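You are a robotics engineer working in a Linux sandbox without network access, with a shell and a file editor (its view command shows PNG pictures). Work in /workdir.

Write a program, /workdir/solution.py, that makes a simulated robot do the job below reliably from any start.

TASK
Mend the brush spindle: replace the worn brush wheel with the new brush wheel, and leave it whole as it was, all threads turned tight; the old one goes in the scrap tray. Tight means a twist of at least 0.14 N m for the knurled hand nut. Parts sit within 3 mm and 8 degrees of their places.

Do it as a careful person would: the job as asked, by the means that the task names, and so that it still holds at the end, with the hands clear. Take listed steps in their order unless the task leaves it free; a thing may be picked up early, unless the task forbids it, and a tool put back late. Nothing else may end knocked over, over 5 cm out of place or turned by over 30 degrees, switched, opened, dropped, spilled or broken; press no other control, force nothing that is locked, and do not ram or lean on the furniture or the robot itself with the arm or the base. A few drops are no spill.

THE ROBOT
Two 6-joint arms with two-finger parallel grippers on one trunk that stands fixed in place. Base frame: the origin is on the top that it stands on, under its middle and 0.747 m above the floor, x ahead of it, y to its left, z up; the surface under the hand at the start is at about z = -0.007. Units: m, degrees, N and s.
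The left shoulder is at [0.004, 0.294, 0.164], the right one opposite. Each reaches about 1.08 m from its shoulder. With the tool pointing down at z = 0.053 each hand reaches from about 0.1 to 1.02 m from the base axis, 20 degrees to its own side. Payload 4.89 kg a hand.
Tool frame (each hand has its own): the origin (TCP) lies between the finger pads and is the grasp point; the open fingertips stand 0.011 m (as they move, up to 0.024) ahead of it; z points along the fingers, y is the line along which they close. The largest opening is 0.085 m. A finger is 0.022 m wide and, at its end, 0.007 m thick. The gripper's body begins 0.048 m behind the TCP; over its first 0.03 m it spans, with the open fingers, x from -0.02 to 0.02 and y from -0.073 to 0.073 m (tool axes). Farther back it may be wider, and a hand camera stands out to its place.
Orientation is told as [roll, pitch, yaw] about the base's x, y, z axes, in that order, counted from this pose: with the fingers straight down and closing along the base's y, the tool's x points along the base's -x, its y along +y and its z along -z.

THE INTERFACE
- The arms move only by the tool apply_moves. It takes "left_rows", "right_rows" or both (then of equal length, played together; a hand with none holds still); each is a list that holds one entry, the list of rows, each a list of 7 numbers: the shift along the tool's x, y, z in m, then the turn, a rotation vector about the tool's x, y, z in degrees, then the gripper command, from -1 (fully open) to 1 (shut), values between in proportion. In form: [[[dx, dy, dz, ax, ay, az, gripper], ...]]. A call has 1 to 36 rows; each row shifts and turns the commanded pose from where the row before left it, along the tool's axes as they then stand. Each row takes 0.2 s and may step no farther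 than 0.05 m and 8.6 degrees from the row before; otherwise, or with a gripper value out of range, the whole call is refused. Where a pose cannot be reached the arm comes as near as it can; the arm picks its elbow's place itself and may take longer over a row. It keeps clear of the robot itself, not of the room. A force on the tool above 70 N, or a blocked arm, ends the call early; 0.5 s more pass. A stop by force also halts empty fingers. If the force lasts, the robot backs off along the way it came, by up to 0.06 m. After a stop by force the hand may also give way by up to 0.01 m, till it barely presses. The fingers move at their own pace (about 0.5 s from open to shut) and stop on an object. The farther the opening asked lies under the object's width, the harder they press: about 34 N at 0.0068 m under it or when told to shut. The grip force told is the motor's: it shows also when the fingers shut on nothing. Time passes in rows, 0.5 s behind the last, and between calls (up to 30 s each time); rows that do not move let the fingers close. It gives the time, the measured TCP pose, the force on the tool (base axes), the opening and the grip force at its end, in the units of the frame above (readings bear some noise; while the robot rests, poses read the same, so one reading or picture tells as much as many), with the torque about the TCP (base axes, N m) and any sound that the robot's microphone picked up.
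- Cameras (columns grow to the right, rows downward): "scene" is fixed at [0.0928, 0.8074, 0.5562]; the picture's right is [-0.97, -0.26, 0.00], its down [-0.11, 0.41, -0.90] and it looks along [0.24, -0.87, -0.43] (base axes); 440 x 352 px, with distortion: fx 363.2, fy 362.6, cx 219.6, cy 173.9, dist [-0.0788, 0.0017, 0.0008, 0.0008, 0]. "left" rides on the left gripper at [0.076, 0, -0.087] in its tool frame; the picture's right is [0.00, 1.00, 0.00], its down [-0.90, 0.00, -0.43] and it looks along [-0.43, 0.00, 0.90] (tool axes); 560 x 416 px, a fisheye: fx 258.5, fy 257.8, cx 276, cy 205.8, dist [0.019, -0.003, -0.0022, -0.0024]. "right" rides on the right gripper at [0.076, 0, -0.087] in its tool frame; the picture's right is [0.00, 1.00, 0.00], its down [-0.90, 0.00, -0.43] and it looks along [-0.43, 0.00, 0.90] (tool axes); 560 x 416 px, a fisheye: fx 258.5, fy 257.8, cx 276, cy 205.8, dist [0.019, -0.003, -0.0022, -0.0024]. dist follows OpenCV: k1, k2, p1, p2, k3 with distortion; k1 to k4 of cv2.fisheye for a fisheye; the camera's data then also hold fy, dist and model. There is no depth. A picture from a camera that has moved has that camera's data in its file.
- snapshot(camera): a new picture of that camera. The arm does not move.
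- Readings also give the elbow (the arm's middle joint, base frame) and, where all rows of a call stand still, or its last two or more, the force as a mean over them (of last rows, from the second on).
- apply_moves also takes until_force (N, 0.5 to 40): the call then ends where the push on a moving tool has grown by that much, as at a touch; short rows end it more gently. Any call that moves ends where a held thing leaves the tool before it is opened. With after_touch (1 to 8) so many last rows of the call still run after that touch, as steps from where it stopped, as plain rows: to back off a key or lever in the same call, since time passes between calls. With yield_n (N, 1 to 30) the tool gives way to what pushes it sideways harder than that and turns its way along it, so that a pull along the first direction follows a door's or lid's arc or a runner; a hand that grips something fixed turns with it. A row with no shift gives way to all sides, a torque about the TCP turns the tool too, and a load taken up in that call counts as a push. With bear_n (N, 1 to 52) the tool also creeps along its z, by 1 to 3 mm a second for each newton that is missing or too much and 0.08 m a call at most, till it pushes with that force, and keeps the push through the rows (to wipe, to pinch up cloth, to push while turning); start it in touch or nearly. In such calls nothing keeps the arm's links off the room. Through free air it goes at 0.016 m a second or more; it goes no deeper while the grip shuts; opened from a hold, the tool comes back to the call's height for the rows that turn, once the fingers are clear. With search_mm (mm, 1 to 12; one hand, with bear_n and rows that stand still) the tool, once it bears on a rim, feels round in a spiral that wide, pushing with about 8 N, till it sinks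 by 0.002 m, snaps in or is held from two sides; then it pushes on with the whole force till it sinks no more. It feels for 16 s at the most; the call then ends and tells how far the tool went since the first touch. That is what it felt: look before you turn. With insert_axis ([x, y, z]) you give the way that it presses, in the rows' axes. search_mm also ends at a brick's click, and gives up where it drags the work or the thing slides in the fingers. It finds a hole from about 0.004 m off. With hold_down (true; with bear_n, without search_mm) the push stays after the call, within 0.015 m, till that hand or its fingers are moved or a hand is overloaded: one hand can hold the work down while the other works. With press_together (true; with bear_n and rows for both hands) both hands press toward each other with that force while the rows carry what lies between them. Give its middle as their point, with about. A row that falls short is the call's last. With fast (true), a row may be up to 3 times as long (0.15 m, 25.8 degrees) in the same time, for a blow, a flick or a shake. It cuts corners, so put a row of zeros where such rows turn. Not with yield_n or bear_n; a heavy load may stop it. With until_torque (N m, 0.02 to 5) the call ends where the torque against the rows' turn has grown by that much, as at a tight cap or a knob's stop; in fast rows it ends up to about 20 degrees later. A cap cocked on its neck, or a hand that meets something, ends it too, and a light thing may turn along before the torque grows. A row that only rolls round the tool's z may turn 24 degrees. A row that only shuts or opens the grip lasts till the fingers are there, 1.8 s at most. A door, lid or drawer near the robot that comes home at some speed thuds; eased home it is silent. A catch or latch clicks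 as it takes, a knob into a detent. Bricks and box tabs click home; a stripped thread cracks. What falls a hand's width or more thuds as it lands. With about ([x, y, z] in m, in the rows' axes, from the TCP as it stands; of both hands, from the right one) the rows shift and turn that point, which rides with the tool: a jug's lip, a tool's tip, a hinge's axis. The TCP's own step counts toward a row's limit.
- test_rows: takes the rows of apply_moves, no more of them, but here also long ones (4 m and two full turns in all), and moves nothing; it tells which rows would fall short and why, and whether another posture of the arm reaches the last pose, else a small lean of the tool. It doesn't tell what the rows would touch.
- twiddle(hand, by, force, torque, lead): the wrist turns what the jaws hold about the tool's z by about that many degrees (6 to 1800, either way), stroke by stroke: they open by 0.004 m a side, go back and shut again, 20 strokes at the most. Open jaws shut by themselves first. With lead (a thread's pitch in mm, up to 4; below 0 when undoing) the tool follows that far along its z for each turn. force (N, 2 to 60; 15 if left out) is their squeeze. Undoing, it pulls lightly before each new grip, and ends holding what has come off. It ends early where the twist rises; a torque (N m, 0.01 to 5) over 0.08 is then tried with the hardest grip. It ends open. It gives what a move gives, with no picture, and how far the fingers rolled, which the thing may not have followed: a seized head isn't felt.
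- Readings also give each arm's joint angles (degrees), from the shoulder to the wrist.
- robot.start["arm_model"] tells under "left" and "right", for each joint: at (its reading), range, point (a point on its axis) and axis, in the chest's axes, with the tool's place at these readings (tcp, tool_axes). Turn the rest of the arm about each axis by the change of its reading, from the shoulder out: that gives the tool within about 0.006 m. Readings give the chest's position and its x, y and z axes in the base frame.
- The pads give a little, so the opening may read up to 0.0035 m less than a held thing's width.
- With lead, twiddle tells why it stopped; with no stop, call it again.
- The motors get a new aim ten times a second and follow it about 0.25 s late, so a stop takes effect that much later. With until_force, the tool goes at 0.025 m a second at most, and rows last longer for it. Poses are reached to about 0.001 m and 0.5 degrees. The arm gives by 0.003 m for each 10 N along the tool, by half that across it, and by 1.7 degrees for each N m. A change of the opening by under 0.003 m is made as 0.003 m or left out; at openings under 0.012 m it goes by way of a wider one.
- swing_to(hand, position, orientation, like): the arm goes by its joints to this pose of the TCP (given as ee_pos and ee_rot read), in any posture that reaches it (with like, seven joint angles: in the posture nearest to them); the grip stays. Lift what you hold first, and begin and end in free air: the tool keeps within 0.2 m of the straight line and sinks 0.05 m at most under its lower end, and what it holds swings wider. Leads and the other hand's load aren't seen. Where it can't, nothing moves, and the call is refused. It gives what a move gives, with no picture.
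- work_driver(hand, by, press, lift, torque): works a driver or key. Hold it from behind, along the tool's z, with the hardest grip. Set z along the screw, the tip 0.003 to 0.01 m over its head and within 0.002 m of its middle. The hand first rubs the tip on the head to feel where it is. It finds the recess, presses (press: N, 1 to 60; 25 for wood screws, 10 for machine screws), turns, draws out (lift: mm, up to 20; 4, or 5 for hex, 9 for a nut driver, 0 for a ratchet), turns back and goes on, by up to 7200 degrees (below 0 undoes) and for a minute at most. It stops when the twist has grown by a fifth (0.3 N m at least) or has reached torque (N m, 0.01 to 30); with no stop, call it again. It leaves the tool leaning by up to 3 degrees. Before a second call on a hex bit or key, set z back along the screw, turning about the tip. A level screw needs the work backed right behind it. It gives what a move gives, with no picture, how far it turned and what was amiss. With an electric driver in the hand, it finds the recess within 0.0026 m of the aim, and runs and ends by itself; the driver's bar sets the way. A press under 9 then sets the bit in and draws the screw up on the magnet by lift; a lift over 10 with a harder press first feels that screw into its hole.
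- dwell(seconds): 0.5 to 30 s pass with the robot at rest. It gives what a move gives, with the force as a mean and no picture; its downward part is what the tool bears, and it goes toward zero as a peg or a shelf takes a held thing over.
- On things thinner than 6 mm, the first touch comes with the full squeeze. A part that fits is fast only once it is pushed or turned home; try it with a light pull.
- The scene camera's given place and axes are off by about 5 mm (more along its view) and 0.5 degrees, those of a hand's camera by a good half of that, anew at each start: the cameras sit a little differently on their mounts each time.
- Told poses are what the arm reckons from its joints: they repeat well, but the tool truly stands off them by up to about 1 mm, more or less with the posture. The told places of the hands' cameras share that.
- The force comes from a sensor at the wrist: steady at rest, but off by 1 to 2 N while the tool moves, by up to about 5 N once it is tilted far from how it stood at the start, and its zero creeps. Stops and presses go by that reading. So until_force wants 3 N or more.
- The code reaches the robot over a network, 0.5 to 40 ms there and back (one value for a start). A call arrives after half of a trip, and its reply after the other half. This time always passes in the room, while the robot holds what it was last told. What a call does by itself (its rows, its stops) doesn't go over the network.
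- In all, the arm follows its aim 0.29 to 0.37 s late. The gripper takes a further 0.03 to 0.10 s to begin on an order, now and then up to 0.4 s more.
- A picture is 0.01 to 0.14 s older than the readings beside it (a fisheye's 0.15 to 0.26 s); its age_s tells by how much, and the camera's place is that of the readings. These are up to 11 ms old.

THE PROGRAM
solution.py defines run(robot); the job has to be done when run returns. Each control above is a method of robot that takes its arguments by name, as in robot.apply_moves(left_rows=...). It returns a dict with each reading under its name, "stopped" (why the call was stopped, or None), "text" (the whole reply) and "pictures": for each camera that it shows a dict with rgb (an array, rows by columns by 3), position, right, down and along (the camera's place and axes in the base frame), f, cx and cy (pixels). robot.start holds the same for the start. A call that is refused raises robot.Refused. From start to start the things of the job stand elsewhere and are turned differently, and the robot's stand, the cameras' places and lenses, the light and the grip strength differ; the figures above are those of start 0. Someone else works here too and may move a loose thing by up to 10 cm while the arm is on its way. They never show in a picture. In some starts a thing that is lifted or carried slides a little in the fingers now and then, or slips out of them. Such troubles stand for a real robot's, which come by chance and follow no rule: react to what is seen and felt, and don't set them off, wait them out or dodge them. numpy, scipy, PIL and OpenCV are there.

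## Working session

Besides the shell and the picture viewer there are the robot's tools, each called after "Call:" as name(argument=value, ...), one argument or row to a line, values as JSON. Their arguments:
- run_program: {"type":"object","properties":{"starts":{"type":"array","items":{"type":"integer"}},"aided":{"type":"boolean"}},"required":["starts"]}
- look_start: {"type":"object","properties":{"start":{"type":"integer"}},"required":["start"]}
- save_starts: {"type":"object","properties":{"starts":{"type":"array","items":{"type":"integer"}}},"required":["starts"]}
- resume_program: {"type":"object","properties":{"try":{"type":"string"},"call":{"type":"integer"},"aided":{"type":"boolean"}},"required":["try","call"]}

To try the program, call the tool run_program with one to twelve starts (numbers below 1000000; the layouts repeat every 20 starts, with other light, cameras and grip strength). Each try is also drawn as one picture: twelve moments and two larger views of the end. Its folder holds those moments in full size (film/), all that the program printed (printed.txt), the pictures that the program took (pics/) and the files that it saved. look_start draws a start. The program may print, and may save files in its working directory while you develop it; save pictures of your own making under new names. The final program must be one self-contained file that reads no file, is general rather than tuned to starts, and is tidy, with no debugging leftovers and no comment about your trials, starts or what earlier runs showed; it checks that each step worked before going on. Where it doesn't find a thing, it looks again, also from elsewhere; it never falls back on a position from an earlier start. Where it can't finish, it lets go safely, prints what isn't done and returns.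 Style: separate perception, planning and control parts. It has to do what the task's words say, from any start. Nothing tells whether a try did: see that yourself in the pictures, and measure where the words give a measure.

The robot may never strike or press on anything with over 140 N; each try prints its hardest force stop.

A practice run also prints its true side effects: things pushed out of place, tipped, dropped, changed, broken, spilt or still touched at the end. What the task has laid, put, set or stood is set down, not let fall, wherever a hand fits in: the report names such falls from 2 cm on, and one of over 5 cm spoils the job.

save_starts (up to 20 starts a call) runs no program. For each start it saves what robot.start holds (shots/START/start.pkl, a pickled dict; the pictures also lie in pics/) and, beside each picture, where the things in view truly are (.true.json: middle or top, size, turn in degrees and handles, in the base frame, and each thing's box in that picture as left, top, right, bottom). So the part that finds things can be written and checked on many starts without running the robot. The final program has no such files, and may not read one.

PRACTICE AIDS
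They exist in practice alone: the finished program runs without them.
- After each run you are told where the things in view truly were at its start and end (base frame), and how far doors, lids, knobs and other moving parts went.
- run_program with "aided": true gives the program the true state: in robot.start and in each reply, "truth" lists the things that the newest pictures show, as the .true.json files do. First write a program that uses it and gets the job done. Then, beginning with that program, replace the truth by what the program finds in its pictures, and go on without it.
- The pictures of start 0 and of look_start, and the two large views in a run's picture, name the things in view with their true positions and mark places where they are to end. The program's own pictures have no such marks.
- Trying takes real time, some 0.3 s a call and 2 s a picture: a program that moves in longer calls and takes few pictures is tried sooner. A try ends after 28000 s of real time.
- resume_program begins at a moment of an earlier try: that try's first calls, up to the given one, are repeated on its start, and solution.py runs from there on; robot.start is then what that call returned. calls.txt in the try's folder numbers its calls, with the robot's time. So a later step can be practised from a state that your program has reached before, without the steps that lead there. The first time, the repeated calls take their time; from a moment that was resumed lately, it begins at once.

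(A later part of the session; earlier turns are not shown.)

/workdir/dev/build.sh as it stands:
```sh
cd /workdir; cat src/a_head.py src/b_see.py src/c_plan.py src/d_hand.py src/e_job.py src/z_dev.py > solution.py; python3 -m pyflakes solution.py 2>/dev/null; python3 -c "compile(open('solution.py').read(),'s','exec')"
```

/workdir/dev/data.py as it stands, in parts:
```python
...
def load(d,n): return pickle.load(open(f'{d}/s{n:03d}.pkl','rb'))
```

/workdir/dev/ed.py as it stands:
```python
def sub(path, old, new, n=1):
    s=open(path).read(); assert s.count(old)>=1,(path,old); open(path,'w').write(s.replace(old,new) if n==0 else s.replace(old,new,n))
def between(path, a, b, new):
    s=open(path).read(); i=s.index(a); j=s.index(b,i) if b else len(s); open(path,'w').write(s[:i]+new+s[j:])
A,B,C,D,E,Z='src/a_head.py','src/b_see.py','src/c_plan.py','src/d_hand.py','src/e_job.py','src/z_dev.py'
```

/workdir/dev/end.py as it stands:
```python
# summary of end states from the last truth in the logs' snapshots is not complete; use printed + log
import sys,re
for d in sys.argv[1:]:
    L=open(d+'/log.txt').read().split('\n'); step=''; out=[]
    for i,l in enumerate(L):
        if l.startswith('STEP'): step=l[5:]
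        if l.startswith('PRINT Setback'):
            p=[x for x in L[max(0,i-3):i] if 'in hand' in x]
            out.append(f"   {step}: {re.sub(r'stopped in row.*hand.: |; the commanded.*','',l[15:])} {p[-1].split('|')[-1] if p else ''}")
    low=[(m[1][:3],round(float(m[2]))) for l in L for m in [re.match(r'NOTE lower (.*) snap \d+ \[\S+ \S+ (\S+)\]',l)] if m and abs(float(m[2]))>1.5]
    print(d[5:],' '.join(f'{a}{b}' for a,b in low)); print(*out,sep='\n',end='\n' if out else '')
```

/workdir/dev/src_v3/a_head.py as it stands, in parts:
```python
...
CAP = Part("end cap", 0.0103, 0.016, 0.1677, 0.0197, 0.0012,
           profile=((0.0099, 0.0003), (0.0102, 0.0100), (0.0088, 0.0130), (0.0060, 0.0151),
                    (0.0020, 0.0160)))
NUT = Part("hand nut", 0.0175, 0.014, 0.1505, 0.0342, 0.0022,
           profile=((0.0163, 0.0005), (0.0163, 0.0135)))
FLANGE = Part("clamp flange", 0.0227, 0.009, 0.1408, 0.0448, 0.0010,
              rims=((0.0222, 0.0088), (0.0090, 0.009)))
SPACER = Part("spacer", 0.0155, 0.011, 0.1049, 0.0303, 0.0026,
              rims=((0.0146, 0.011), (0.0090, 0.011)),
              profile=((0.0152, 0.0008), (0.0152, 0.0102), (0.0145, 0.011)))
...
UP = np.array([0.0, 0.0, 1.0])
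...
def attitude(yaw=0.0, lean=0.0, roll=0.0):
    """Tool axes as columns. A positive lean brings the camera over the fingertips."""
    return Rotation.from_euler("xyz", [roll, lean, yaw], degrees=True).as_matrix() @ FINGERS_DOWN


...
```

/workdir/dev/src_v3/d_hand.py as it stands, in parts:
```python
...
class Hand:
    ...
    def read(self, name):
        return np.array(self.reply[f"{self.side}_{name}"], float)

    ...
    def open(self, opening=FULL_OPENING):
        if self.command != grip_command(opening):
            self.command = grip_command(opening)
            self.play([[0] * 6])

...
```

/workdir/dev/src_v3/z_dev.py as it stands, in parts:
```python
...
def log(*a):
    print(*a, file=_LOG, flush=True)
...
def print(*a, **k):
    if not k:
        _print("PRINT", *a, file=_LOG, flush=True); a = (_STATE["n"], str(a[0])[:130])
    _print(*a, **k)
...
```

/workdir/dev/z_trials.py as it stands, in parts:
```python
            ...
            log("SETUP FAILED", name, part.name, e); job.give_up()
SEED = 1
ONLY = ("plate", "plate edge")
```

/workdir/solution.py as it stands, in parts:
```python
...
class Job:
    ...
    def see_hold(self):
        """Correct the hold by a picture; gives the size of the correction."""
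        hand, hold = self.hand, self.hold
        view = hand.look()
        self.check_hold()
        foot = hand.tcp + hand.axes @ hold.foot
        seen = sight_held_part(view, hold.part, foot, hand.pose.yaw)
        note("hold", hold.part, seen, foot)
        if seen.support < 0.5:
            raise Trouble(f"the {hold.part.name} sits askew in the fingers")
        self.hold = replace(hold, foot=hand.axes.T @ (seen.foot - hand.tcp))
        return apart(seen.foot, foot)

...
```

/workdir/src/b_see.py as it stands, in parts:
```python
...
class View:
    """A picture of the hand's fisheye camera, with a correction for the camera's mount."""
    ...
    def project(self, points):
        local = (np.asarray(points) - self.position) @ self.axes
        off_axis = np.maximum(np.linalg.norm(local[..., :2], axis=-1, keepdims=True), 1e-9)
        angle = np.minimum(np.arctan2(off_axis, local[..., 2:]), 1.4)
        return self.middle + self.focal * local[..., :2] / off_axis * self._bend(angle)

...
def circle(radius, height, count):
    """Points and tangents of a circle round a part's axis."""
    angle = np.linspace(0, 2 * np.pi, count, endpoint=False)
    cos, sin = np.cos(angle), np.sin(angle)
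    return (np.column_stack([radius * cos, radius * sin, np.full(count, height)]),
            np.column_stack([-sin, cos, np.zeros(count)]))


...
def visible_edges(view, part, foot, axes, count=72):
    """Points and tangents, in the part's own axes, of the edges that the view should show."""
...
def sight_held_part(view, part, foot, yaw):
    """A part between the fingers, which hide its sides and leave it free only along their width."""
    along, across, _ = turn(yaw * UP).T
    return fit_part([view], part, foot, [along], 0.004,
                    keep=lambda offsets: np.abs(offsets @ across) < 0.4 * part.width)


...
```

Call:
run_program(
  starts=[70,71,72,73,74,75,76,77,78,79,80,81],
  aided=true,
)

```text
start 70: the program ran to its end; ended at 636 s after 395 calls; force stops 0; side effects: none; picture: runs/031_start70/film.png
truly, at the start (base frame, m): spindle stand middle [0.452, 0.096, 0.084], turned -88.0 degrees; black brush wheel middle [0.452, 0.096, 0.053], turned -88.0 degrees; new brush wheel middle [0.253, 0.027, 0.009], turned 96.0 degrees; buffing wheel middle [0.452, 0.096, 0.125], turned -88.0 degrees; clamp flange middle [0.452, 0.096, 0.142], turned -88.0 degrees; knurled hand nut middle [0.452, 0.096, 0.154], turned -88.0 degrees; end cap middle [0.452, 0.096, 0.172], turned -88.0 degrees; worn brush wheel middle [0.452, 0.096, 0.089], turned -88.0 degrees; scrap tray inside top [0.443, -0.1, 0.001], turned -101.0 degrees; scrap tray middle [0.443, -0.1, 0.008], turned -101.0 degrees; bearing oil bottle cap middle [0.74, -0.45, 0.116], turned -90.0 degrees; leaflet middle [0.716, 0.114, 0.129], turned -91.0 degrees
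truly, at the end (base frame, m): spindle stand middle [0.452, 0.096, 0.084], turned -88.0 degrees; black brush wheel middle [0.452, 0.096, 0.053], turned -88.0 degrees; new brush wheel middle [0.452, 0.096, 0.089], turned 91.0 degrees; buffing wheel middle [0.452, 0.096, 0.125], turned -87.0 degrees; clamp flange middle [0.452, 0.096, 0.142], turned -88.0 degrees; knurled hand nut middle [0.452, 0.096, 0.154], turned -53.0 degrees; end cap middle [0.452, 0.096, 0.172], turned -103.0 degrees; worn brush wheel middle [0.441, -0.094, 0.013], turned -88.0 degrees; scrap tray inside top [0.443, -0.1, 0.001], turned -101.0 degrees; scrap tray middle [0.443, -0.1, 0.008], turned -101.0 degrees
395 The spindle is mended and the worn wheel lies in the scrap tray.
395 robot 636.0 s, real 799 s, calls 395

start 71: the program ran to its end; ended at 635 s after 402 calls; force stops 0; side effects: none; picture: runs/031_start71/film.png
truly, at the start (base frame, m): spindle stand middle [0.232, 0.207, 0.08], turned -73.0 degrees; black brush wheel middle [0.232, 0.207, 0.049], turned -73.0 degrees; new brush wheel middle [0.449, 0.143, 0.005], turned -115.0 degrees; buffing wheel middle [0.232, 0.207, 0.121], turned -73.0 degrees; clamp flange middle [0.232, 0.207, 0.138], turned -73.0 degrees; knurled hand nut middle [0.232, 0.207, 0.15], turned -73.0 degrees; end cap middle [0.232, 0.207, 0.168], turned -73.0 degrees; worn brush wheel middle [0.232, 0.207, 0.085], turned -73.0 degrees; scrap tray inside top [0.187, -0.012, -0.003], turned -128.0 degrees; spares box lid middle [0.707, 0.628, 0.059], turned -92.0 degrees; leaflet middle [0.645, 0.017, 0.125], turned -99.0 degrees; spares box middle [0.707, 0.628, 0.031], turned -92.0 degrees
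truly, at the end (base frame, m): spindle stand middle [0.232, 0.207, 0.08], turned -73.0 degrees; black brush wheel middle [0.232, 0.207, 0.049], turned -73.0 degrees; new brush wheel middle [0.232, 0.207, 0.085], turned -133.0 degrees; buffing wheel middle [0.232, 0.207, 0.121], turned -74.0 degrees; clamp flange middle [0.232, 0.207, 0.138], turned -29.0 degrees; knurled hand nut middle [0.232, 0.207, 0.15], turned 172.0 degrees; end cap middle [0.232, 0.207, 0.168], turned -104.0 degrees; worn brush wheel middle [0.19, -0.009, 0.009], turned -74.0 degrees; scrap tray inside top [0.187, -0.012, -0.003], turned -128.0 degrees; scrap tray middle [0.187, -0.012, 0.004], turned -128.0 degrees
402 The spindle is mended and the worn wheel lies in the scrap tray.
402 robot 634.5 s, real 773 s, calls 402

start 72: the program ran to its end; ended at 638 s after 394 calls; force stops 0; side effects: none; picture: runs/031_start72/film.png
truly, at the start (base frame, m): spindle stand middle [0.449, 0.137, 0.083], turned -83.0 degrees; black brush wheel middle [0.449, 0.137, 0.051], turned -83.0 degrees; new brush wheel middle [0.271, 0.149, 0.007], turned -28.0 degrees; buffing wheel middle [0.449, 0.137, 0.123], turned -83.0 degrees; clamp flange middle [0.449, 0.137, 0.14], turned -83.0 degrees; knurled hand nut middle [0.449, 0.137, 0.153], turned -83.0 degrees; end cap middle [0.449, 0.137, 0.171], turned -83.0 degrees; worn brush wheel middle [0.449, 0.137, 0.087], turned -83.0 degrees; scrap tray inside top [0.261, -0.018, -0.001], turned -105.0 degrees; leaflet middle [0.64, 0.083, 0.128], turned -99.0 degrees
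truly, at the end (base frame, m): spindle stand middle [0.449, 0.137, 0.083], turned -84.0 degrees; black brush wheel middle [0.448, 0.138, 0.051], turned -84.0 degrees; new brush wheel middle [0.449, 0.138, 0.087], turned 36.0 degrees; buffing wheel middle [0.449, 0.138, 0.123], turned -82.0 degrees; clamp flange middle [0.448, 0.138, 0.14], turned -69.0 degrees; knurled hand nut middle [0.449, 0.137, 0.153], turned 63.0 degrees; end cap middle [0.449, 0.137, 0.171], turned -80.0 degrees; worn brush wheel middle [0.261, -0.014, 0.011], turned -87.0 degrees; scrap tray inside top [0.261, -0.018, -0.001], turned -105.0 degrees; scrap tray middle [0.261, -0.018, 0.006], turned -105.0 degrees
394 The spindle is mended and the worn wheel lies in the scrap tray.
394 robot 637.8 s, real 850 s, calls 394

start 73: the program ran to its end; ended at 626 s after 396 calls; force stops 0; side effects: none; picture: runs/031_start73/film.png
truly, at the start (base frame, m): spindle stand middle [0.407, 0.209, 0.082], turned -57.0 degrees; black brush wheel middle [0.407, 0.209, 0.05], turned -57.0 degrees; new brush wheel middle [0.366, 0.372, 0.006], turned 82.0 degrees; buffing wheel middle [0.407, 0.209, 0.122], turned -57.0 degrees; clamp flange middle [0.407, 0.209, 0.139], turned -57.0 degrees; knurled hand nut middle [0.407, 0.209, 0.151], turned -57.0 degrees; end cap middle [0.407, 0.209, 0.17], turned -57.0 degrees; worn brush wheel middle [0.407, 0.209, 0.086], turned -57.0 degrees; scrap tray inside top [0.315, -0.089, -0.002], turned -114.0 degrees; leaflet middle [0.664, 0.19, 0.126], turned -92.0 degrees; bearing oil bottle cap middle [0.71, -0.346, 0.113], turned -89.0 degrees; scrap tray middle [0.315, -0.089, 0.005], turned -114.0 degrees; spares box lid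 middle [0.678, 0.673, 0.06], turned -86.0 degrees
truly, at the end (base frame, m): spindle stand middle [0.407, 0.209, 0.082], turned -57.0 degrees; black brush wheel middle [0.407, 0.209, 0.05], turned -57.0 degrees; new brush wheel middle [0.407, 0.209, 0.086], turned 62.0 degrees; buffing wheel middle [0.407, 0.209, 0.122], turned -57.0 degrees; clamp flange middle [0.407, 0.209, 0.139], turned -57.0 degrees; knurled hand nut middle [0.407, 0.209, 0.151], turned 56.0 degrees; end cap middle [0.407, 0.209, 0.17], turned -43.0 degrees; worn brush wheel middle [0.315, -0.087, 0.01], turned -57.0 degrees; scrap tray inside top [0.315, -0.089, -0.002], turned -114.0 degrees; scrap tray middle [0.315, -0.089, 0.005], turned -114.0 degrees
396 The spindle is mended and the worn wheel lies in the scrap tray.
396 robot 626.1 s, real 738 s, calls 396

start 74: the program ran to its end; ended at 621 s after 389 calls; force stops 0; side effects: none; picture: runs/031_start74/film.png
truly, at the start (base frame, m): spindle stand middle [0.368, 0.116, 0.078], turned -110.0 degrees; black brush wheel middle [0.368, 0.116, 0.047], turned -110.0 degrees; new brush wheel middle [0.357, 0.322, 0.003], turned 152.0 degrees; buffing wheel middle [0.368, 0.116, 0.119], turned -110.0 degrees; clamp flange middle [0.368, 0.116, 0.136], turned -110.0 degrees; knurled hand nut middle [0.368, 0.116, 0.148], turned -110.0 degrees; end cap middle [0.368, 0.116, 0.166], turned -110.0 degrees; worn brush wheel middle [0.368, 0.116, 0.083], turned -110.0 degrees; scrap tray inside top [0.277, -0.105, -0.005], turned -89.0 degrees; spares box lid middle [0.781, 0.585, 0.057], turned -94.0 degrees; spares box middle [0.781, 0.585, 0.029], turned -94.0 degrees; leaflet middle [0.68, 0.091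, 0.123], turned -105.0 degrees; scrap tray middle [0.277, -0.105, 0.002], turned -89.0 degrees
truly, at the end (base frame, m): spindle stand middle [0.368, 0.116, 0.078], turned -110.0 degrees; black brush wheel middle [0.368, 0.116, 0.047], turned -110.0 degrees; new brush wheel middle [0.368, 0.116, 0.083], turned 129.0 degrees; buffing wheel middle [0.368, 0.116, 0.119], turned -110.0 degrees; clamp flange middle [0.368, 0.116, 0.136], turned -108.0 degrees; knurled hand nut middle [0.368, 0.116, 0.148], turned 125.0 degrees; end cap middle [0.368, 0.116, 0.166], turned -96.0 degrees; worn brush wheel middle [0.277, -0.11, 0.007], turned -108.0 degrees; scrap tray inside top [0.277, -0.105, -0.005], turned -89.0 degrees; scrap tray middle [0.277, -0.105, 0.002], turned -89.0 degrees
389 The spindle is mended and the worn wheel lies in the scrap tray.
389 robot 620.5 s, real 773 s, calls 389

start 75: the program ran to its end; ended at 603 s after 393 calls; force stops 0; side effects: none; picture: runs/031_start75/film.png
truly, at the start (base frame, m): spindle stand middle [0.394, 0.168, 0.088], turned -127.0 degrees; black brush wheel middle [0.394, 0.168, 0.056], turned -127.0 degrees; new brush wheel middle [0.212, 0.326, 0.012], turned -130.0 degrees; buffing wheel middle [0.394, 0.168, 0.128], turned -127.0 degrees; clamp flange middle [0.394, 0.168, 0.145], turned -127.0 degrees; knurled hand nut middle [0.394, 0.168, 0.157], turned -127.0 degrees; end cap middle [0.394, 0.168, 0.176], turned -127.0 degrees; worn brush wheel middle [0.394, 0.168, 0.092], turned -127.0 degrees; scrap tray inside top [0.425, -0.036, 0.004], turned -108.0 degrees
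truly, at the end (base frame, m): spindle stand middle [0.394, 0.168, 0.088], turned -127.0 degrees; black brush wheel middle [0.394, 0.168, 0.056], turned -128.0 degrees; new brush wheel middle [0.394, 0.168, 0.092], turned -129.0 degrees; buffing wheel middle [0.394, 0.168, 0.128], turned -127.0 degrees; clamp flange middle [0.394, 0.168, 0.145], turned -128.0 degrees; knurled hand nut middle [0.394, 0.168, 0.157], turned 166.0 degrees; end cap middle [0.394, 0.168, 0.176], turned -126.0 degrees; worn brush wheel middle [0.422, -0.036, 0.016], turned -101.0 degrees; scrap tray inside top [0.425, -0.036, 0.004], turned -108.0 degrees; scrap tray middle [0.425, -0.036, 0.011], turned -108.0 degrees
393 The spindle is mended and the worn wheel lies in the scrap tray.
393 robot 603.4 s, real 750 s, calls 393

start 76: the program ran to its end; ended at 608 s after 388 calls; force stops 0; side effects: none; picture: runs/031_start76/film.png
truly, at the start (base frame, m): spindle stand middle [0.355, 0.084, 0.08], turned -139.0 degrees; black brush wheel middle [0.355, 0.084, 0.049], turned -139.0 degrees; new brush wheel middle [0.463, 0.252, 0.005], turned 138.0 degrees; buffing wheel middle [0.355, 0.084, 0.12], turned -139.0 degrees; clamp flange middle [0.355, 0.084, 0.137], turned -139.0 degrees; knurled hand nut middle [0.355, 0.084, 0.15], turned -139.0 degrees; end cap middle [0.355, 0.084, 0.168], turned -139.0 degrees; worn brush wheel middle [0.355, 0.084, 0.084], turned -139.0 degrees; scrap tray inside top [0.344, -0.127, -0.004], turned -137.0 degrees; spares box lid middle [0.816, 0.546, 0.059], turned -97.0 degrees; leaflet middle [0.679, -0.06, 0.125], turned -98.0 degrees; scrap tray middle [0.344, -0.127, 0.003], turned -137.0 degrees; spares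 box middle [0.816, 0.546, 0.03], turned -97.0 degrees
truly, at the end (base frame, m): spindle stand middle [0.355, 0.084, 0.08], turned -139.0 degrees; black brush wheel middle [0.356, 0.084, 0.049], turned -139.0 degrees; new brush wheel middle [0.356, 0.084, 0.084], turned 158.0 degrees; buffing wheel middle [0.355, 0.084, 0.12], turned -138.0 degrees; clamp flange middle [0.356, 0.083, 0.137], turned -138.0 degrees; knurled hand nut middle [0.355, 0.084, 0.15], turned 112.0 degrees; end cap middle [0.356, 0.084, 0.169], turned -139.0 degrees; worn brush wheel middle [0.344, -0.122, 0.009], turned -138.0 degrees; scrap tray inside top [0.344, -0.127, -0.004], turned -137.0 degrees; scrap tray middle [0.344, -0.127, 0.003], turned -137.0 degrees
388 The spindle is mended and the worn wheel lies in the scrap tray.
388 robot 607.7 s, real 733 s, calls 388

start 77: the program ran to its end; ended at 631 s after 399 calls; force stops 0; side effects: none; picture: runs/031_start77/film.png
truly, at the start (base frame, m): spindle stand middle [0.377, 0.262, 0.082], turned -33.0 degrees; black brush wheel middle [0.377, 0.261, 0.051], turned -33.0 degrees; new brush wheel middle [0.222, 0.479, 0.007], turned 164.0 degrees; buffing wheel middle [0.377, 0.261, 0.123], turned -33.0 degrees; clamp flange middle [0.377, 0.261, 0.14], turned -33.0 degrees; knurled hand nut middle [0.377, 0.262, 0.152], turned -33.0 degrees; end cap middle [0.377, 0.262, 0.17], turned -33.0 degrees; worn brush wheel middle [0.377, 0.261, 0.087], turned -33.0 degrees; scrap tray inside top [0.344, 0.015, -0.002], turned -107.0 degrees; scrap tray middle [0.344, 0.015, 0.005], turned -107.0 degrees
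truly, at the end (base frame, m): spindle stand middle [0.377, 0.262, 0.082], turned -33.0 degrees; black brush wheel middle [0.377, 0.262, 0.051], turned -33.0 degrees; new brush wheel middle [0.378, 0.262, 0.087], turned 147.0 degrees; buffing wheel middle [0.378, 0.261, 0.123], turned -33.0 degrees; clamp flange middle [0.378, 0.261, 0.14], turned -33.0 degrees; knurled hand nut middle [0.377, 0.262, 0.152], turned -86.0 degrees; end cap middle [0.377, 0.262, 0.17], turned -31.0 degrees; worn brush wheel middle [0.346, 0.015, 0.011], turned -33.0 degrees; scrap tray inside top [0.344, 0.015, -0.002], turned -107.0 degrees; scrap tray middle [0.344, 0.015, 0.005], turned -107.0 degrees
399 The spindle is mended and the worn wheel lies in the scrap tray.
399 robot 631.1 s, real 746 s, calls 399

start 78: the program ran to its end; ended at 627 s after 398 calls; force stops 0; side effects: none; picture: runs/031_start78/film.png
truly, at the start (base frame, m): spindle stand middle [0.339, 0.157, 0.079], turned -83.0 degrees; black brush wheel middle [0.339, 0.157, 0.048], turned -83.0 degrees; new brush wheel middle [0.472, 0.031, 0.004], turned -172.0 degrees; buffing wheel middle [0.339, 0.157, 0.12], turned -83.0 degrees; clamp flange middle [0.339, 0.157, 0.137], turned -83.0 degrees; knurled hand nut middle [0.339, 0.157, 0.149], turned -83.0 degrees; end cap middle [0.339, 0.157, 0.167], turned -83.0 degrees; worn brush wheel middle [0.339, 0.157, 0.084], turned -83.0 degrees; scrap tray inside top [0.265, -0.061, -0.004], turned -113.0 degrees; leaflet middle [0.73, 0.055, 0.124], turned -95.0 degrees
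truly, at the end (base frame, m): spindle stand middle [0.339, 0.157, 0.079], turned -83.0 degrees; black brush wheel middle [0.339, 0.157, 0.048], turned -83.0 degrees; new brush wheel middle [0.339, 0.157, 0.084], turned -144.0 degrees; buffing wheel middle [0.339, 0.157, 0.12], turned -81.0 degrees; clamp flange middle [0.339, 0.156, 0.137], turned -77.0 degrees; knurled hand nut middle [0.339, 0.157, 0.149], turned -145.0 degrees; end cap middle [0.339, 0.157, 0.167], turned 10.0 degrees; worn brush wheel middle [0.268, -0.058, 0.008], turned -82.0 degrees; scrap tray inside top [0.265, -0.061, -0.004], turned -113.0 degrees; scrap tray middle [0.265, -0.061, 0.003], turned -113.0 degrees
398 The spindle is mended and the worn wheel lies in the scrap tray.
398 robot 626.6 s, real 802 s, calls 398

start 79: the program ran to its end; ended at 630 s after 396 calls; force stops 0; side effects: none; picture: runs/031_start79/film.png
truly, at the start (base frame, m): spindle stand middle [0.443, 0.301, 0.087], turned -52.0 degrees; black brush wheel middle [0.443, 0.301, 0.055], turned -52.0 degrees; new brush wheel middle [0.197, 0.19, 0.012], turned 151.0 degrees; buffing wheel middle [0.443, 0.301, 0.127], turned -52.0 degrees; clamp flange middle [0.443, 0.301, 0.144], turned -52.0 degrees; knurled hand nut middle [0.443, 0.301, 0.157], turned -52.0 degrees; end cap middle [0.443, 0.301, 0.175], turned -52.0 degrees; worn brush wheel middle [0.443, 0.301, 0.091], turned -52.0 degrees; scrap tray inside top [0.387, 0.001, 0.003], turned -91.0 degrees; scrap tray middle [0.387, 0.001, 0.01], turned -91.0 degrees; leaflet middle [0.681, 0.172, 0.132], turned -81.0 degrees; spares box lid middle [0.646, 0.785, 0.066], turned -81.0 degrees
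truly, at the end (base frame, m): spindle stand middle [0.443, 0.301, 0.087], turned -52.0 degrees; black brush wheel middle [0.443, 0.301, 0.055], turned -52.0 degrees; new brush wheel middle [0.443, 0.301, 0.091], turned 126.0 degrees; buffing wheel middle [0.443, 0.302, 0.127], turned -54.0 degrees; clamp flange middle [0.443, 0.302, 0.144], turned -51.0 degrees; knurled hand nut middle [0.443, 0.301, 0.157], turned -102.0 degrees; end cap middle [0.443, 0.301, 0.175], turned -54.0 degrees; worn brush wheel middle [0.388, 0.007, 0.016], turned -52.0 degrees; scrap tray inside top [0.387, 0.001, 0.003], turned -91.0 degrees; scrap tray middle [0.387, 0.001, 0.01], turned -91.0 degrees
396 The spindle is mended and the worn wheel lies in the scrap tray.
396 robot 630.2 s, real 755 s, calls 396

start 80: the program ran to its end; ended at 644 s after 395 calls; force stops 0; side effects: none; picture: runs/031_start80/film.png
truly, at the start (base frame, m): spindle stand middle [0.351, -0.022, 0.081], turned -117.0 degrees; black brush wheel middle [0.351, -0.022, 0.05], turned -117.0 degrees; new brush wheel middle [0.365, 0.243, 0.006], turned -32.0 degrees; buffing wheel middle [0.351, -0.022, 0.121], turned -117.0 degrees; clamp flange middle [0.351, -0.022, 0.138], turned -117.0 degrees; knurled hand nut middle [0.351, -0.022, 0.151], turned -117.0 degrees; end cap middle [0.351, -0.022, 0.169], turned -117.0 degrees; worn brush wheel middle [0.351, -0.022, 0.086], turned -117.0 degrees; scrap tray inside top [0.218, -0.216, -0.003], turned -108.0 degrees; leaflet middle [0.559, -0.055, 0.126], turned -105.0 degrees; bearing oil bottle cap middle [0.612, -0.609, 0.113], turned -100.0 degrees; spares box lid middle [0.763, 0.4, 0.06], turned -97.0 degrees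; bearing oil bottle middle [0.612, -0.609, 0.056], turned -100.0 degrees
truly, at the end (base frame, m): spindle stand middle [0.351, -0.022, 0.081], turned -117.0 degrees; black brush wheel middle [0.351, -0.022, 0.05], turned -117.0 degrees; new brush wheel middle [0.351, -0.023, 0.086], turned -59.0 degrees; buffing wheel middle [0.351, -0.023, 0.121], turned -118.0 degrees; clamp flange middle [0.352, -0.023, 0.138], turned -117.0 degrees; knurled hand nut middle [0.351, -0.022, 0.151], turned 153.0 degrees; end cap middle [0.351, -0.022, 0.169], turned -131.0 degrees; worn brush wheel middle [0.218, -0.22, 0.01], turned -117.0 degrees; scrap tray inside top [0.218, -0.216, -0.003], turned -108.0 degrees; leaflet middle [0.559, -0.055, 0.126], turned -105.0 degrees
395 The spindle is mended and the worn wheel lies in the scrap tray.
395 robot 643.6 s, real 760 s, calls 395

start 81: the program ran to its end; ended at 620 s after 393 calls; force stops 0; side effects: none; picture: runs/031_start81/film.png
truly, at the start (base frame, m): spindle stand middle [0.43, 0.059, 0.087], turned -142.0 degrees; black brush wheel middle [0.43, 0.059, 0.055], turned -142.0 degrees; new brush wheel middle [0.227, 0.304, 0.011], turned -107.0 degrees; buffing wheel middle [0.43, 0.059, 0.127], turned -142.0 degrees; clamp flange middle [0.43, 0.059, 0.144], turned -142.0 degrees; knurled hand nut middle [0.43, 0.059, 0.156], turned -142.0 degrees; end cap middle [0.43, 0.059, 0.175], turned -142.0 degrees; worn brush wheel middle [0.43, 0.059, 0.091], turned -142.0 degrees; scrap tray inside top [0.469, -0.144, 0.003], turned -67.0 degrees; scrap tray middle [0.469, -0.144, 0.01], turned -67.0 degrees; bearing oil bottle cap middle [0.785, -0.361, 0.118], turned -80.0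 degrees; leaflet middle [0.65, 0.148, 0.131], turned -74.0 degrees
truly, at the end (base frame, m): spindle stand middle [0.43, 0.059, 0.087], turned -142.0 degrees; black brush wheel middle [0.43, 0.059, 0.055], turned -142.0 degrees; new brush wheel middle [0.43, 0.059, 0.091], turned -74.0 degrees; buffing wheel middle [0.43, 0.059, 0.127], turned -140.0 degrees; clamp flange middle [0.43, 0.059, 0.144], turned -141.0 degrees; knurled hand nut middle [0.43, 0.059, 0.156], turned 93.0 degrees; end cap middle [0.43, 0.059, 0.175], turned -145.0 degrees; worn brush wheel middle [0.472, -0.147, 0.015], turned -172.0 degrees; scrap tray inside top [0.469, -0.144, 0.003], turned -67.0 degrees
393 The spindle is mended and the worn wheel lies in the scrap tray.
393 robot 620.0 s, real 753 s, calls 393
```

```bash
cd /workdir && for d in runs/031*; do echo -n "${d#runs/0} "; grep "tighten>" $d/log.txt | grep -o "Tz [-0-9.]*" | sed 's/Tz //; s/^0//' | tr '\n' ' '; echo; done; python3 dev/end.py runs/031*; python3 - <<'EOF'
import glob,re,collections
import numpy as np
S=collections.defaultdict(list)
for f in glob.glob('runs/029*/log.txt')+glob.glob('runs/031*/log.txt'):
    for l in open(f):
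        m=re.match(r'NOTE (spindle|table|hold) (.*) snap \d+ (\[.*?\] sup ([\d.]+)( vs truth \[(\S+) (\S+) )?|UNSEEN)',l)
        if m: S[m[1],m[2]].append((float(m[4]) if m[4] else np.nan, np.hypot(float(m[6]),float(m[7])) if m[6] else np.nan))
for k,v in sorted(S.items()):
    v=np.array(v); print(k,len(v),'unseen',np.isnan(v[:,0]).sum(),'sup',np.sort(v[:,0])[:3],np.nanmedian(v[:,0]).round(2),'err',np.sort(v[~np.isnan(v[:,1]),1])[-2:].round(1))
EOF
```

```text
31_start70 .15 .19 .19 .21 .21 .22 .23 .22 .25 .26 .27 .25 .25 .26 .54 .45 
31_start71 .13 .16 .21 .22 .21 .21 .22 .12 .2 .21 .18 .19 .29 .37 .34 
31_start72 .22 .23 .26 .24 .26 .27 .29 .27 .27 .27 .26 .25 .45 .4 
31_start73 .2 .21 .22 .22 .23 .24 .25 .27 .27 .26 .27 .27 .27 .4 .33 
31_start74 .2 .2 .22 .21 .22 .23 .23 .24 .26 .24 .25 .25 .46 .43 
31_start75 .18 .2 .19 .2 .22 .23 .23 .26 .27 .28 .28 .25 .26 .24 .24 .64 .74 
31_start76 .16 .17 .22 .22 .23 .24 .23 .23 .6 .46 
31_start77 .19 .2 .2 .22 .23 .23 .23 .24 .26 .27 .27 .27 .26 .26 .32 .36 
31_start78 .16 .21 .22 .23 .21 .23 .22 .24 .27 .27 .27 .27 .29 .28 .26 .26 .47 .53 
31_start79 .17 .2 .2 .21 .23 .22 .2 .11 .24 .24 .22 .25 .25 .23 .22 .3 .39 .36 
31_start80 .13 .16 .2 .22 .2 .23 .24 .25 .25 .24 .24 .25 .26 .26 .38 .52 
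31_start81 .17 .21 .22 .24 .25 .25 .24 .26 .27 .26 .27 .26 .26 .55 .52 
031_start70 han14
031_start71 cla3
031_start72 buf12 end4
031_start73 new29
031_start74 
031_start75 
031_start76 buf12 end4
031_start77 
031_start78 buf8
031_start79 
031_start80 
031_start81 buf10
('hold', 'buffing wheel') 50 unseen 0 sup [0.81 0.83 0.83] 0.93 err [1.5 1.7]
('hold', 'clamp flange') 48 unseen 0 sup [0.69 0.71 0.72] 0.86 err [1.2 1.5]
('hold', 'end cap') 48 unseen 0 sup [0.53 0.64 0.66] 0.93 err [1.5 1.5]
('hold', 'hand nut') 48 unseen 0 sup [0.61 0.65 0.67] 0.85 err [1.3 1.3]
('hold', 'new brush wheel') 48 unseen 0 sup [0.76 0.81 0.9 ] 1.0 err [1.3 1.7]
('hold', 'spacer') 48 unseen 0 sup [0.72 0.75 0.75] 0.82 err [1.5 1.7]
('spindle', 'buffing wheel') 26 unseen 0 sup [0.67 0.71 0.75] 0.82 err [1.2 1.6]
('spindle', 'clamp flange') 27 unseen 1 sup [0.65 0.66 0.69] 0.74 err [136.7 138.3]
('spindle', 'end cap') 24 unseen 0 sup [0.75 0.85 0.92] 0.97 err [0.8 1.6]
('spindle', 'hand nut') 24 unseen 0 sup [0.92 0.92 0.93] 0.96 err [1.  1.5]
('spindle', 'spacer') 26 unseen 0 sup [0.63 0.64 0.65] 0.71 err [1.  1.7]
('spindle', 'worn brush wheel') 24 unseen 0 sup [0.79 0.79 0.8 ] 0.84 err [1.2 1.7]
('table', 'buffing wheel') 50 unseen 0 sup [0.72 0.72 0.75] 0.9 err [1.1 1.2]
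('table', 'clamp flange') 53 unseen 0 sup [0.57 0.64 0.68] 0.76 err [1.4 1.4]
('table', 'end cap') 49 unseen 0 sup [0.91 0.92 0.92] 1.0 err [1.2 1.3]
('table', 'hand nut') 48 unseen 0 sup [0.92 0.96 0.97] 1.0 err [1.3 1.8]
('table', 'new brush wheel') 25 unseen 0 sup [1. 1. 1.] 1.0 err [1.  1.1]
('table', 'spacer') 49 unseen 0 sup [0.73 0.73 0.74] 0.78 err [1.5 1.5]
('table', 'worn brush wheel') 24 unseen 0 sup [1. 1. 1.] 1.0 err [1.7 1.9]
```

```bash
cd /workdir && grep -H "NOTE hold \(end cap\|hand nut\)" runs/02[3-9]*/log.txt runs/031*/log.txt | grep "sup 0\.[0-6]" | cut -c6-150; grep -H "NOTE \(table\|spindle\)" runs/02[3569]*/log.txt runs/031*/log.txt | grep "sup 0\.\(5\|6[0-3]\)" | cut -c6-150
```

```text
023_start2/log.txt:NOTE hold end cap snap 53 [-0.1 0.0 0.0] sup 0.67 vs truth [-0.5 0.2 0.0] tilt 0 yaw -79.0
029_start46/log.txt:NOTE hold end cap snap 48 [-0.2 0.0 0.0] sup 0.64 vs truth [-0.4 -0.8 0.6] tilt 0 yaw -67.0
029_start53/log.txt:NOTE hold hand nut snap 47 [0.0 -0.0 0.0] sup 0.61 vs truth [-0.0 -0.3 0.4] tilt 1 yaw -130.0
029_start57/log.txt:NOTE hold end cap snap 48 [-0.7 0.0 0.0] sup 0.53 vs truth [-0.3 -0.1 -0.3] tilt 0 yaw -32.0
031_start70/log.txt:NOTE hold hand nut snap 46 [0.2 -0.2 0.0] sup 0.65 vs truth [0.4 0.7 0.2] tilt 0 yaw -50.0
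031_start73/log.txt:NOTE hold end cap snap 48 [-0.2 0.0 0.0] sup 0.68 vs truth [-0.3 -0.8 -0.4] tilt 0 yaw -58.0
031_start75/log.txt:NOTE hold hand nut snap 46 [0.0 -0.0 0.0] sup 0.67 vs truth [0.7 -0.0 0.7] tilt 0 yaw 167.0
031_start78/log.txt:NOTE hold end cap snap 49 [-0.1 0.1 0.0] sup 0.66 vs truth [0.4 0.0 -0.2] tilt 0 yaw -34.0
023_start15/log.txt:NOTE spindle spacer snap 19 [0.4 -0.4 0.0] sup 0.63 vs truth [0.9 -0.7 0.6] tilt 0 yaw -128.0
025_start20/log.txt:NOTE spindle clamp flange snap 14 [0.2 0.4 0.0] sup 0.57 vs truth [-0.6 -0.4 0.7] tilt 0 yaw -117.0
026_start36/log.txt:NOTE spindle clamp flange snap 16 [-3.0 -0.2 0.0] sup 0.59 vs truth [112.6 75.6 141.3] tilt 180 yaw 163.0
026_start36/log.txt:NOTE spindle clamp flange snap 18 [-12.6 28.8 0.0] sup 0.54 vs truth [103.0 104.5 141.3] tilt 180 yaw 163.0
026_start36/log.txt:NOTE spindle spacer snap 29 [26.8 96.8 0.0] sup 0.55 
026_start36/log.txt:NOTE spindle spacer snap 30 [62.8 64.7 0.0] sup 0.61 
026_start39/log.txt:NOTE spindle spacer snap 71 [-3.8 3.1 0.0] sup 0.52 vs truth [-244.5 -366.5 95.9] tilt 90 yaw 35.0
029_start49/log.txt:NOTE spindle spacer snap 30 [0.2 0.0 0.0] sup 0.63 vs truth [-0.1 -0.2 -0.1] tilt 0 yaw -50.0
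029_start53/log.txt:NOTE table clamp flange snap 41 [68.2 -62.0 0.0] sup 0.57 vs truth [-0.9 -0.9 -0.6] tilt 0 yaw -49.0
```

```bash
cd /workdir && cat > dev/holdpic.py <<'EOF'
import pickle,sys
exec(open('src/a_head.py').read()+open('src/b_see.py').read()+open('src/c_plan.py').read())
from PIL import Image
tiles=[]
for spec in sys.argv[1:]:
    r,n=spec.split(':'); p=pickle.load(open(f'runs/{r}/s{int(n):03d}.pkl','rb'))
    v=View(p,p['mount']); h=p['hold']; part=[q for q in (CAP,NUT,FLANGE,SPACER) if q.name==h[0][0]][0]
    R=attitude(*p['ee_rot'][::-1]); foot=np.array(p['ee_pos'])+R@h[1]
    s=sight_held_part(v,part,foot,p['ee_rot'][2]); print(spec,p['who'],round(s.support,2))
    c=v.project(s.foot+part.height/2*UP).astype(int); k=4; w=55
    im=np.ascontiguousarray(cv2.resize(np.asarray(p['rgb'],np.uint8)[c[1]-w:c[1]+w,c[0]-w:c[0]+w],None,fx=k,fy=k,interpolation=cv2.INTER_CUBIC))
    pts,_=visible_edges(v,part,s.foot,np.eye(3))
    for q in v.project(s.foot+pts): cv2.circle(im,tuple(((q-c+w+.5)*k).astype(int).tolist()),1,(0,255,255),-1)
    tiles.append(im)
Image.fromarray(np.hstack(tiles)).save('dev/holdpic.png')
EOF
python3 dev/holdpic.py 029_start57:48 029_start46:48 029_start53:47
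```

```text
029_start57:48 fit_cap>thread_on>bring_over_pin>see_hold>look 0.53
029_start46:48 fit_cap>thread_on>bring_over_pin>see_hold>look 0.67
029_start53:47 fit_nut>thread_on>bring_over_pin>see_hold>look 0.59
```

View /workdir/dev/holdpic.png

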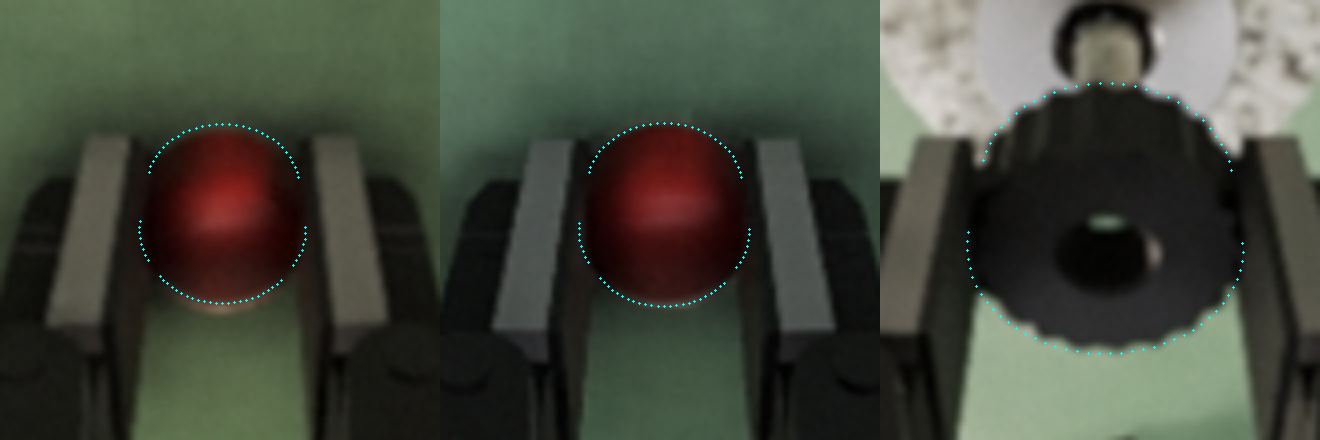

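```bash
cd /workdir && python3 - <<'EOF'
exec(open('dev/ed.py').read())
sub(E,'''        if seen.support < 0.5:''','''        if seen.support < 0.42:''')
EOF
sh dev/build.sh; sed 's/^ONLY = .*/ONLY = ("plate", "plate edge", "edge", "in tray")/; s/^SEED = 1/SEED = 2/' dev/z_trials.py >> solution.py; cat dev/res.sh dev/tr.sh
```

```text
for d in "$@"; do echo -n $d; grep "^TRIAL\|^LIES\|^RESULT\|^SETUP" $d/log.txt | tr '\n' ' ' | sed 's/TRIAL/\n/g; s/SETUP/\nSETUP/g; s/RESULT [a-z ]*/=> /g; s/truth //g; s/ yaw [-0-9.]*//g; s/ brush wheel//g; s/LIES//g; s/ snap [0-9]*//g; s/ call//g; s/clamp //g' | cut -c1-110; echo; done
# usage: tr.sh run fromcall lines
sed -n "/^TRIAL.* call $2 /,/^RESULT/p" runs/$1/log.txt | grep "^TIPPED\|^NOTE table\|^PRINT\|^LIES\|shut_on\|STOP" | sed 's/stopped in row/r/; s/(left hand): the force on the tool changed by[^|{]*/force /; s/(left hand): //; s/; the commanded pose[^|{]*/ /; s/^\([0-9]*\) t[0-9.]* [a-z_>]*>\([a-z_]*>[a-z_]*\) /\1 \2 /; s/  */ /g; s/F \[[^]]*\] Tz [-0-9.]*//; s/NOTE //' | tr -d "'" | cut -c1-150 | head -$3; echo
```

Call:
run_program(
  starts=[1,6,10,13,16],
  aided=true,
)

```text
start 1: the program ran to its end; ended at 1000 s after 626 calls; force stops 2, the hardest at 101 N; side effects: none; picture: runs/032_start1/film.png
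truly, at the start (base frame, m): spindle stand middle [0.43, 0.059, 0.085], turned -142.0 degrees; black brush wheel middle [0.43, 0.059, 0.053], turned -142.0 degrees; new brush wheel middle [0.227, 0.304, 0.01], turned -107.0 degrees; buffing wheel middle [0.43, 0.059, 0.125], turned -142.0 degrees; clamp flange middle [0.43, 0.059, 0.142], turned -142.0 degrees; knurled hand nut middle [0.43, 0.059, 0.155], turned -142.0 degrees; end cap middle [0.43, 0.059, 0.173], turned -142.0 degrees; worn brush wheel middle [0.43, 0.059, 0.089], turned -142.0 degrees; scrap tray inside top [0.469, -0.144, 0.001], turned -67.0 degrees; leaflet middle [0.65, 0.148, 0.13], turned -74.0 degrees
truly, at the end (base frame, m): spindle stand middle [0.43, 0.059, 0.085], turned -142.0 degrees; black brush wheel middle [0.43, 0.059, 0.054], turned -142.0 degrees; new brush wheel middle [0.411, 0.32, 0.01], turned -166.0 degrees; brass spacer middle [0.371, 0.2, 0.003], turned -96.0 degrees; buffing wheel middle [0.271, -0.1, 0.01], turned -142.0 degrees; clamp flange middle [0.482, 0.003, 0.012], turned 123.0 degrees; knurled hand nut middle [0.29, 0.121, 0.004], turned -39.0 degrees; end cap middle [0.291, 0.001, 0.005], turned -144.0 degrees; worn brush wheel middle [0.43, 0.059, 0.09], turned -142.0 degrees; scrap tray inside top [0.469, -0.144, 0.001], turned -67.0 degrees; leaflet middle [0.65, 0.148, 0.13], turned -74.0 degrees; scrap tray middle [0.469, -0.144, 0.008], turned -67.0 degrees

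start 6: the program ran to its end; ended at 1900 s after 1138 calls; force stops 1, the hardest at 134 N; side effects: none; picture: runs/032_start6/film.png
truly, at the start (base frame, m): spindle stand middle [0.343, 0.14, 0.082], turned -67.0 degrees; black brush wheel middle [0.343, 0.14, 0.051], turned -67.0 degrees; new brush wheel middle [0.23, 0.299, 0.007], turned -117.0 degrees; buffing wheel middle [0.343, 0.14, 0.123], turned -67.0 degrees; clamp flange middle [0.343, 0.14, 0.14], turned -67.0 degrees; knurled hand nut middle [0.343, 0.14, 0.152], turned -67.0 degrees; end cap middle [0.343, 0.14, 0.17], turned -67.0 degrees; worn brush wheel middle [0.343, 0.14, 0.087], turned -67.0 degrees; scrap tray inside top [0.387, -0.137, -0.001], turned -110.0 degrees; leaflet middle [0.576, 0.224, 0.127], turned -88.0 degrees
truly, at the end (base frame, m):

start 10: the program ran to its end; ended at 1110 s after 681 calls; force stops 0; side effects: none; picture: runs/032_start10/film.png
truly, at the start (base frame, m): spindle stand middle [0.452, 0.096, 0.081], turned -88.0 degrees; black brush wheel middle [0.452, 0.096, 0.05], turned -88.0 degrees; new brush wheel middle [0.253, 0.027, 0.006], turned 96.0 degrees; buffing wheel middle [0.452, 0.096, 0.122], turned -88.0 degrees; clamp flange middle [0.452, 0.096, 0.139], turned -88.0 degrees; knurled hand nut middle [0.452, 0.096, 0.151], turned -88.0 degrees; end cap middle [0.452, 0.096, 0.169], turned -88.0 degrees; worn brush wheel middle [0.452, 0.096, 0.086], turned -88.0 degrees; scrap tray inside top [0.443, -0.1, -0.003], turned -101.0 degrees; scrap tray middle [0.443, -0.1, 0.004], turned -101.0 degrees; leaflet middle [0.716, 0.114, 0.126], turned -91.0 degrees
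truly, at the end (base frame, m): spindle stand middle [0.452, 0.096, 0.081], turned -88.0 degrees; black brush wheel middle [0.452, 0.096, 0.05], turned -88.0 degrees; new brush wheel middle [0.27, -0.1, 0.006], turned -9.0 degrees; buffing wheel middle [0.45, 0.34, 0.006], turned -83.0 degrees; clamp flange middle [0.25, 0.1, -0.002], turned 119.0 degrees; knurled hand nut middle [0.311, 0.161, 0.0], turned 17.0 degrees; end cap middle [0.411, 0.241, 0.001], turned -88.0 degrees; worn brush wheel middle [0.452, 0.096, 0.086], turned -88.0 degrees; scrap tray inside top [0.443, -0.1, -0.003], turned -101.0 degrees; scrap tray middle [0.443, -0.1, 0.004], turned -101.0 degrees; leaflet middle [0.716, 0.114, 0.126], turned -91.0 degrees

start 13: the program ran to its end; ended at 1119 s after 714 calls; force stops 0; side effects: none; picture: runs/032_start13/film.png
truly, at the start (base frame, m): spindle stand middle [0.407, 0.209, 0.082], turned -57.0 degrees; black brush wheel middle [0.407, 0.209, 0.051], turned -57.0 degrees; new brush wheel middle [0.366, 0.372, 0.007], turned 82.0 degrees; buffing wheel middle [0.407, 0.209, 0.122], turned -57.0 degrees; clamp flange middle [0.407, 0.209, 0.139], turned -57.0 degrees; knurled hand nut middle [0.407, 0.209, 0.152], turned -57.0 degrees; end cap middle [0.407, 0.209, 0.17], turned -57.0 degrees; worn brush wheel middle [0.407, 0.209, 0.087], turned -57.0 degrees; scrap tray inside top [0.315, -0.089, -0.002], turned -114.0 degrees; leaflet middle [0.664, 0.19, 0.127], turned -92.0 degrees; scrap tray middle [0.315, -0.089, 0.005], turned -114.0 degrees
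truly, at the end (base frame, m): spindle stand middle [0.406, 0.209, 0.082], turned -57.0 degrees; black brush wheel middle [0.407, 0.209, 0.051], turned -57.0 degrees; new brush wheel middle [0.188, 0.062, 0.007], turned 32.0 degrees; brass spacer middle [0.39, 0.36, 0.0], turned 170.0 degrees; buffing wheel middle [0.49, 0.44, 0.007], turned -57.0 degrees; clamp flange middle [0.357, 0.203, 0.036], turned -72.0 degrees; knurled hand nut middle [0.511, 0.32, 0.001], turned -88.0 degrees; end cap middle [0.43, 0.06, 0.002], turned -58.0 degrees; worn brush wheel middle [0.407, 0.209, 0.087], turned -57.0 degrees; scrap tray inside top [0.315, -0.089, -0.002], turned -114.0 degrees; leaflet middle [0.664, 0.19, 0.127], turned -92.0 degrees; scrap tray middle [0.315, -0.089, 0.005], turned -114.0 degrees

start 16: the program ran to its end; ended at 945 s after 602 calls; force stops 0; side effects: none; picture: runs/032_start16/film.png
truly, at the start (base frame, m): spindle stand middle [0.355, 0.084, 0.084], turned -139.0 degrees; black brush wheel middle [0.355, 0.084, 0.053], turned -139.0 degrees; new brush wheel middle [0.463, 0.252, 0.009], turned 138.0 degrees; buffing wheel middle [0.355, 0.084, 0.125], turned -139.0 degrees; clamp flange middle [0.355, 0.084, 0.142], turned -139.0 degrees; knurled hand nut middle [0.355, 0.084, 0.154], turned -139.0 degrees; end cap middle [0.355, 0.084, 0.172], turned -139.0 degrees; worn brush wheel middle [0.355, 0.084, 0.089], turned -139.0 degrees; scrap tray inside top [0.344, -0.127, 0.001], turned -137.0 degrees; leaflet middle [0.679, -0.06, 0.129], turned -98.0 degrees; scrap tray middle [0.344, -0.127, 0.008], turned -137.0 degrees; spares box lid middle [0.816, 0.546, 0.063], turned -97.0 degrees
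truly, at the end (base frame, m): spindle stand middle [0.355, 0.084, 0.084], turned -139.0 degrees; black brush wheel middle [0.355, 0.084, 0.053], turned -139.0 degrees; new brush wheel middle [0.431, 0.301, 0.009], turned 167.0 degrees; brass spacer middle [0.51, 0.08, 0.002], turned -165.0 degrees; buffing wheel middle [0.17, 0.1, 0.009], turned -48.0 degrees; clamp flange middle [0.491, 0.18, 0.001], turned -86.0 degrees; knurled hand nut middle [0.471, -0.021, 0.004], turned 54.0 degrees; end cap middle [0.231, 0.0, 0.005], turned -94.0 degrees; worn brush wheel middle [0.355, 0.084, 0.089], turned -139.0 degrees; scrap tray inside top [0.344, -0.127, 0.001], turned -137.0 degrees; leaflet middle [0.679, -0.06, 0.129], turned -98.0 degrees; scrap tray middle [0.344, -0.127, 0.008], turned -137.0 degrees
```

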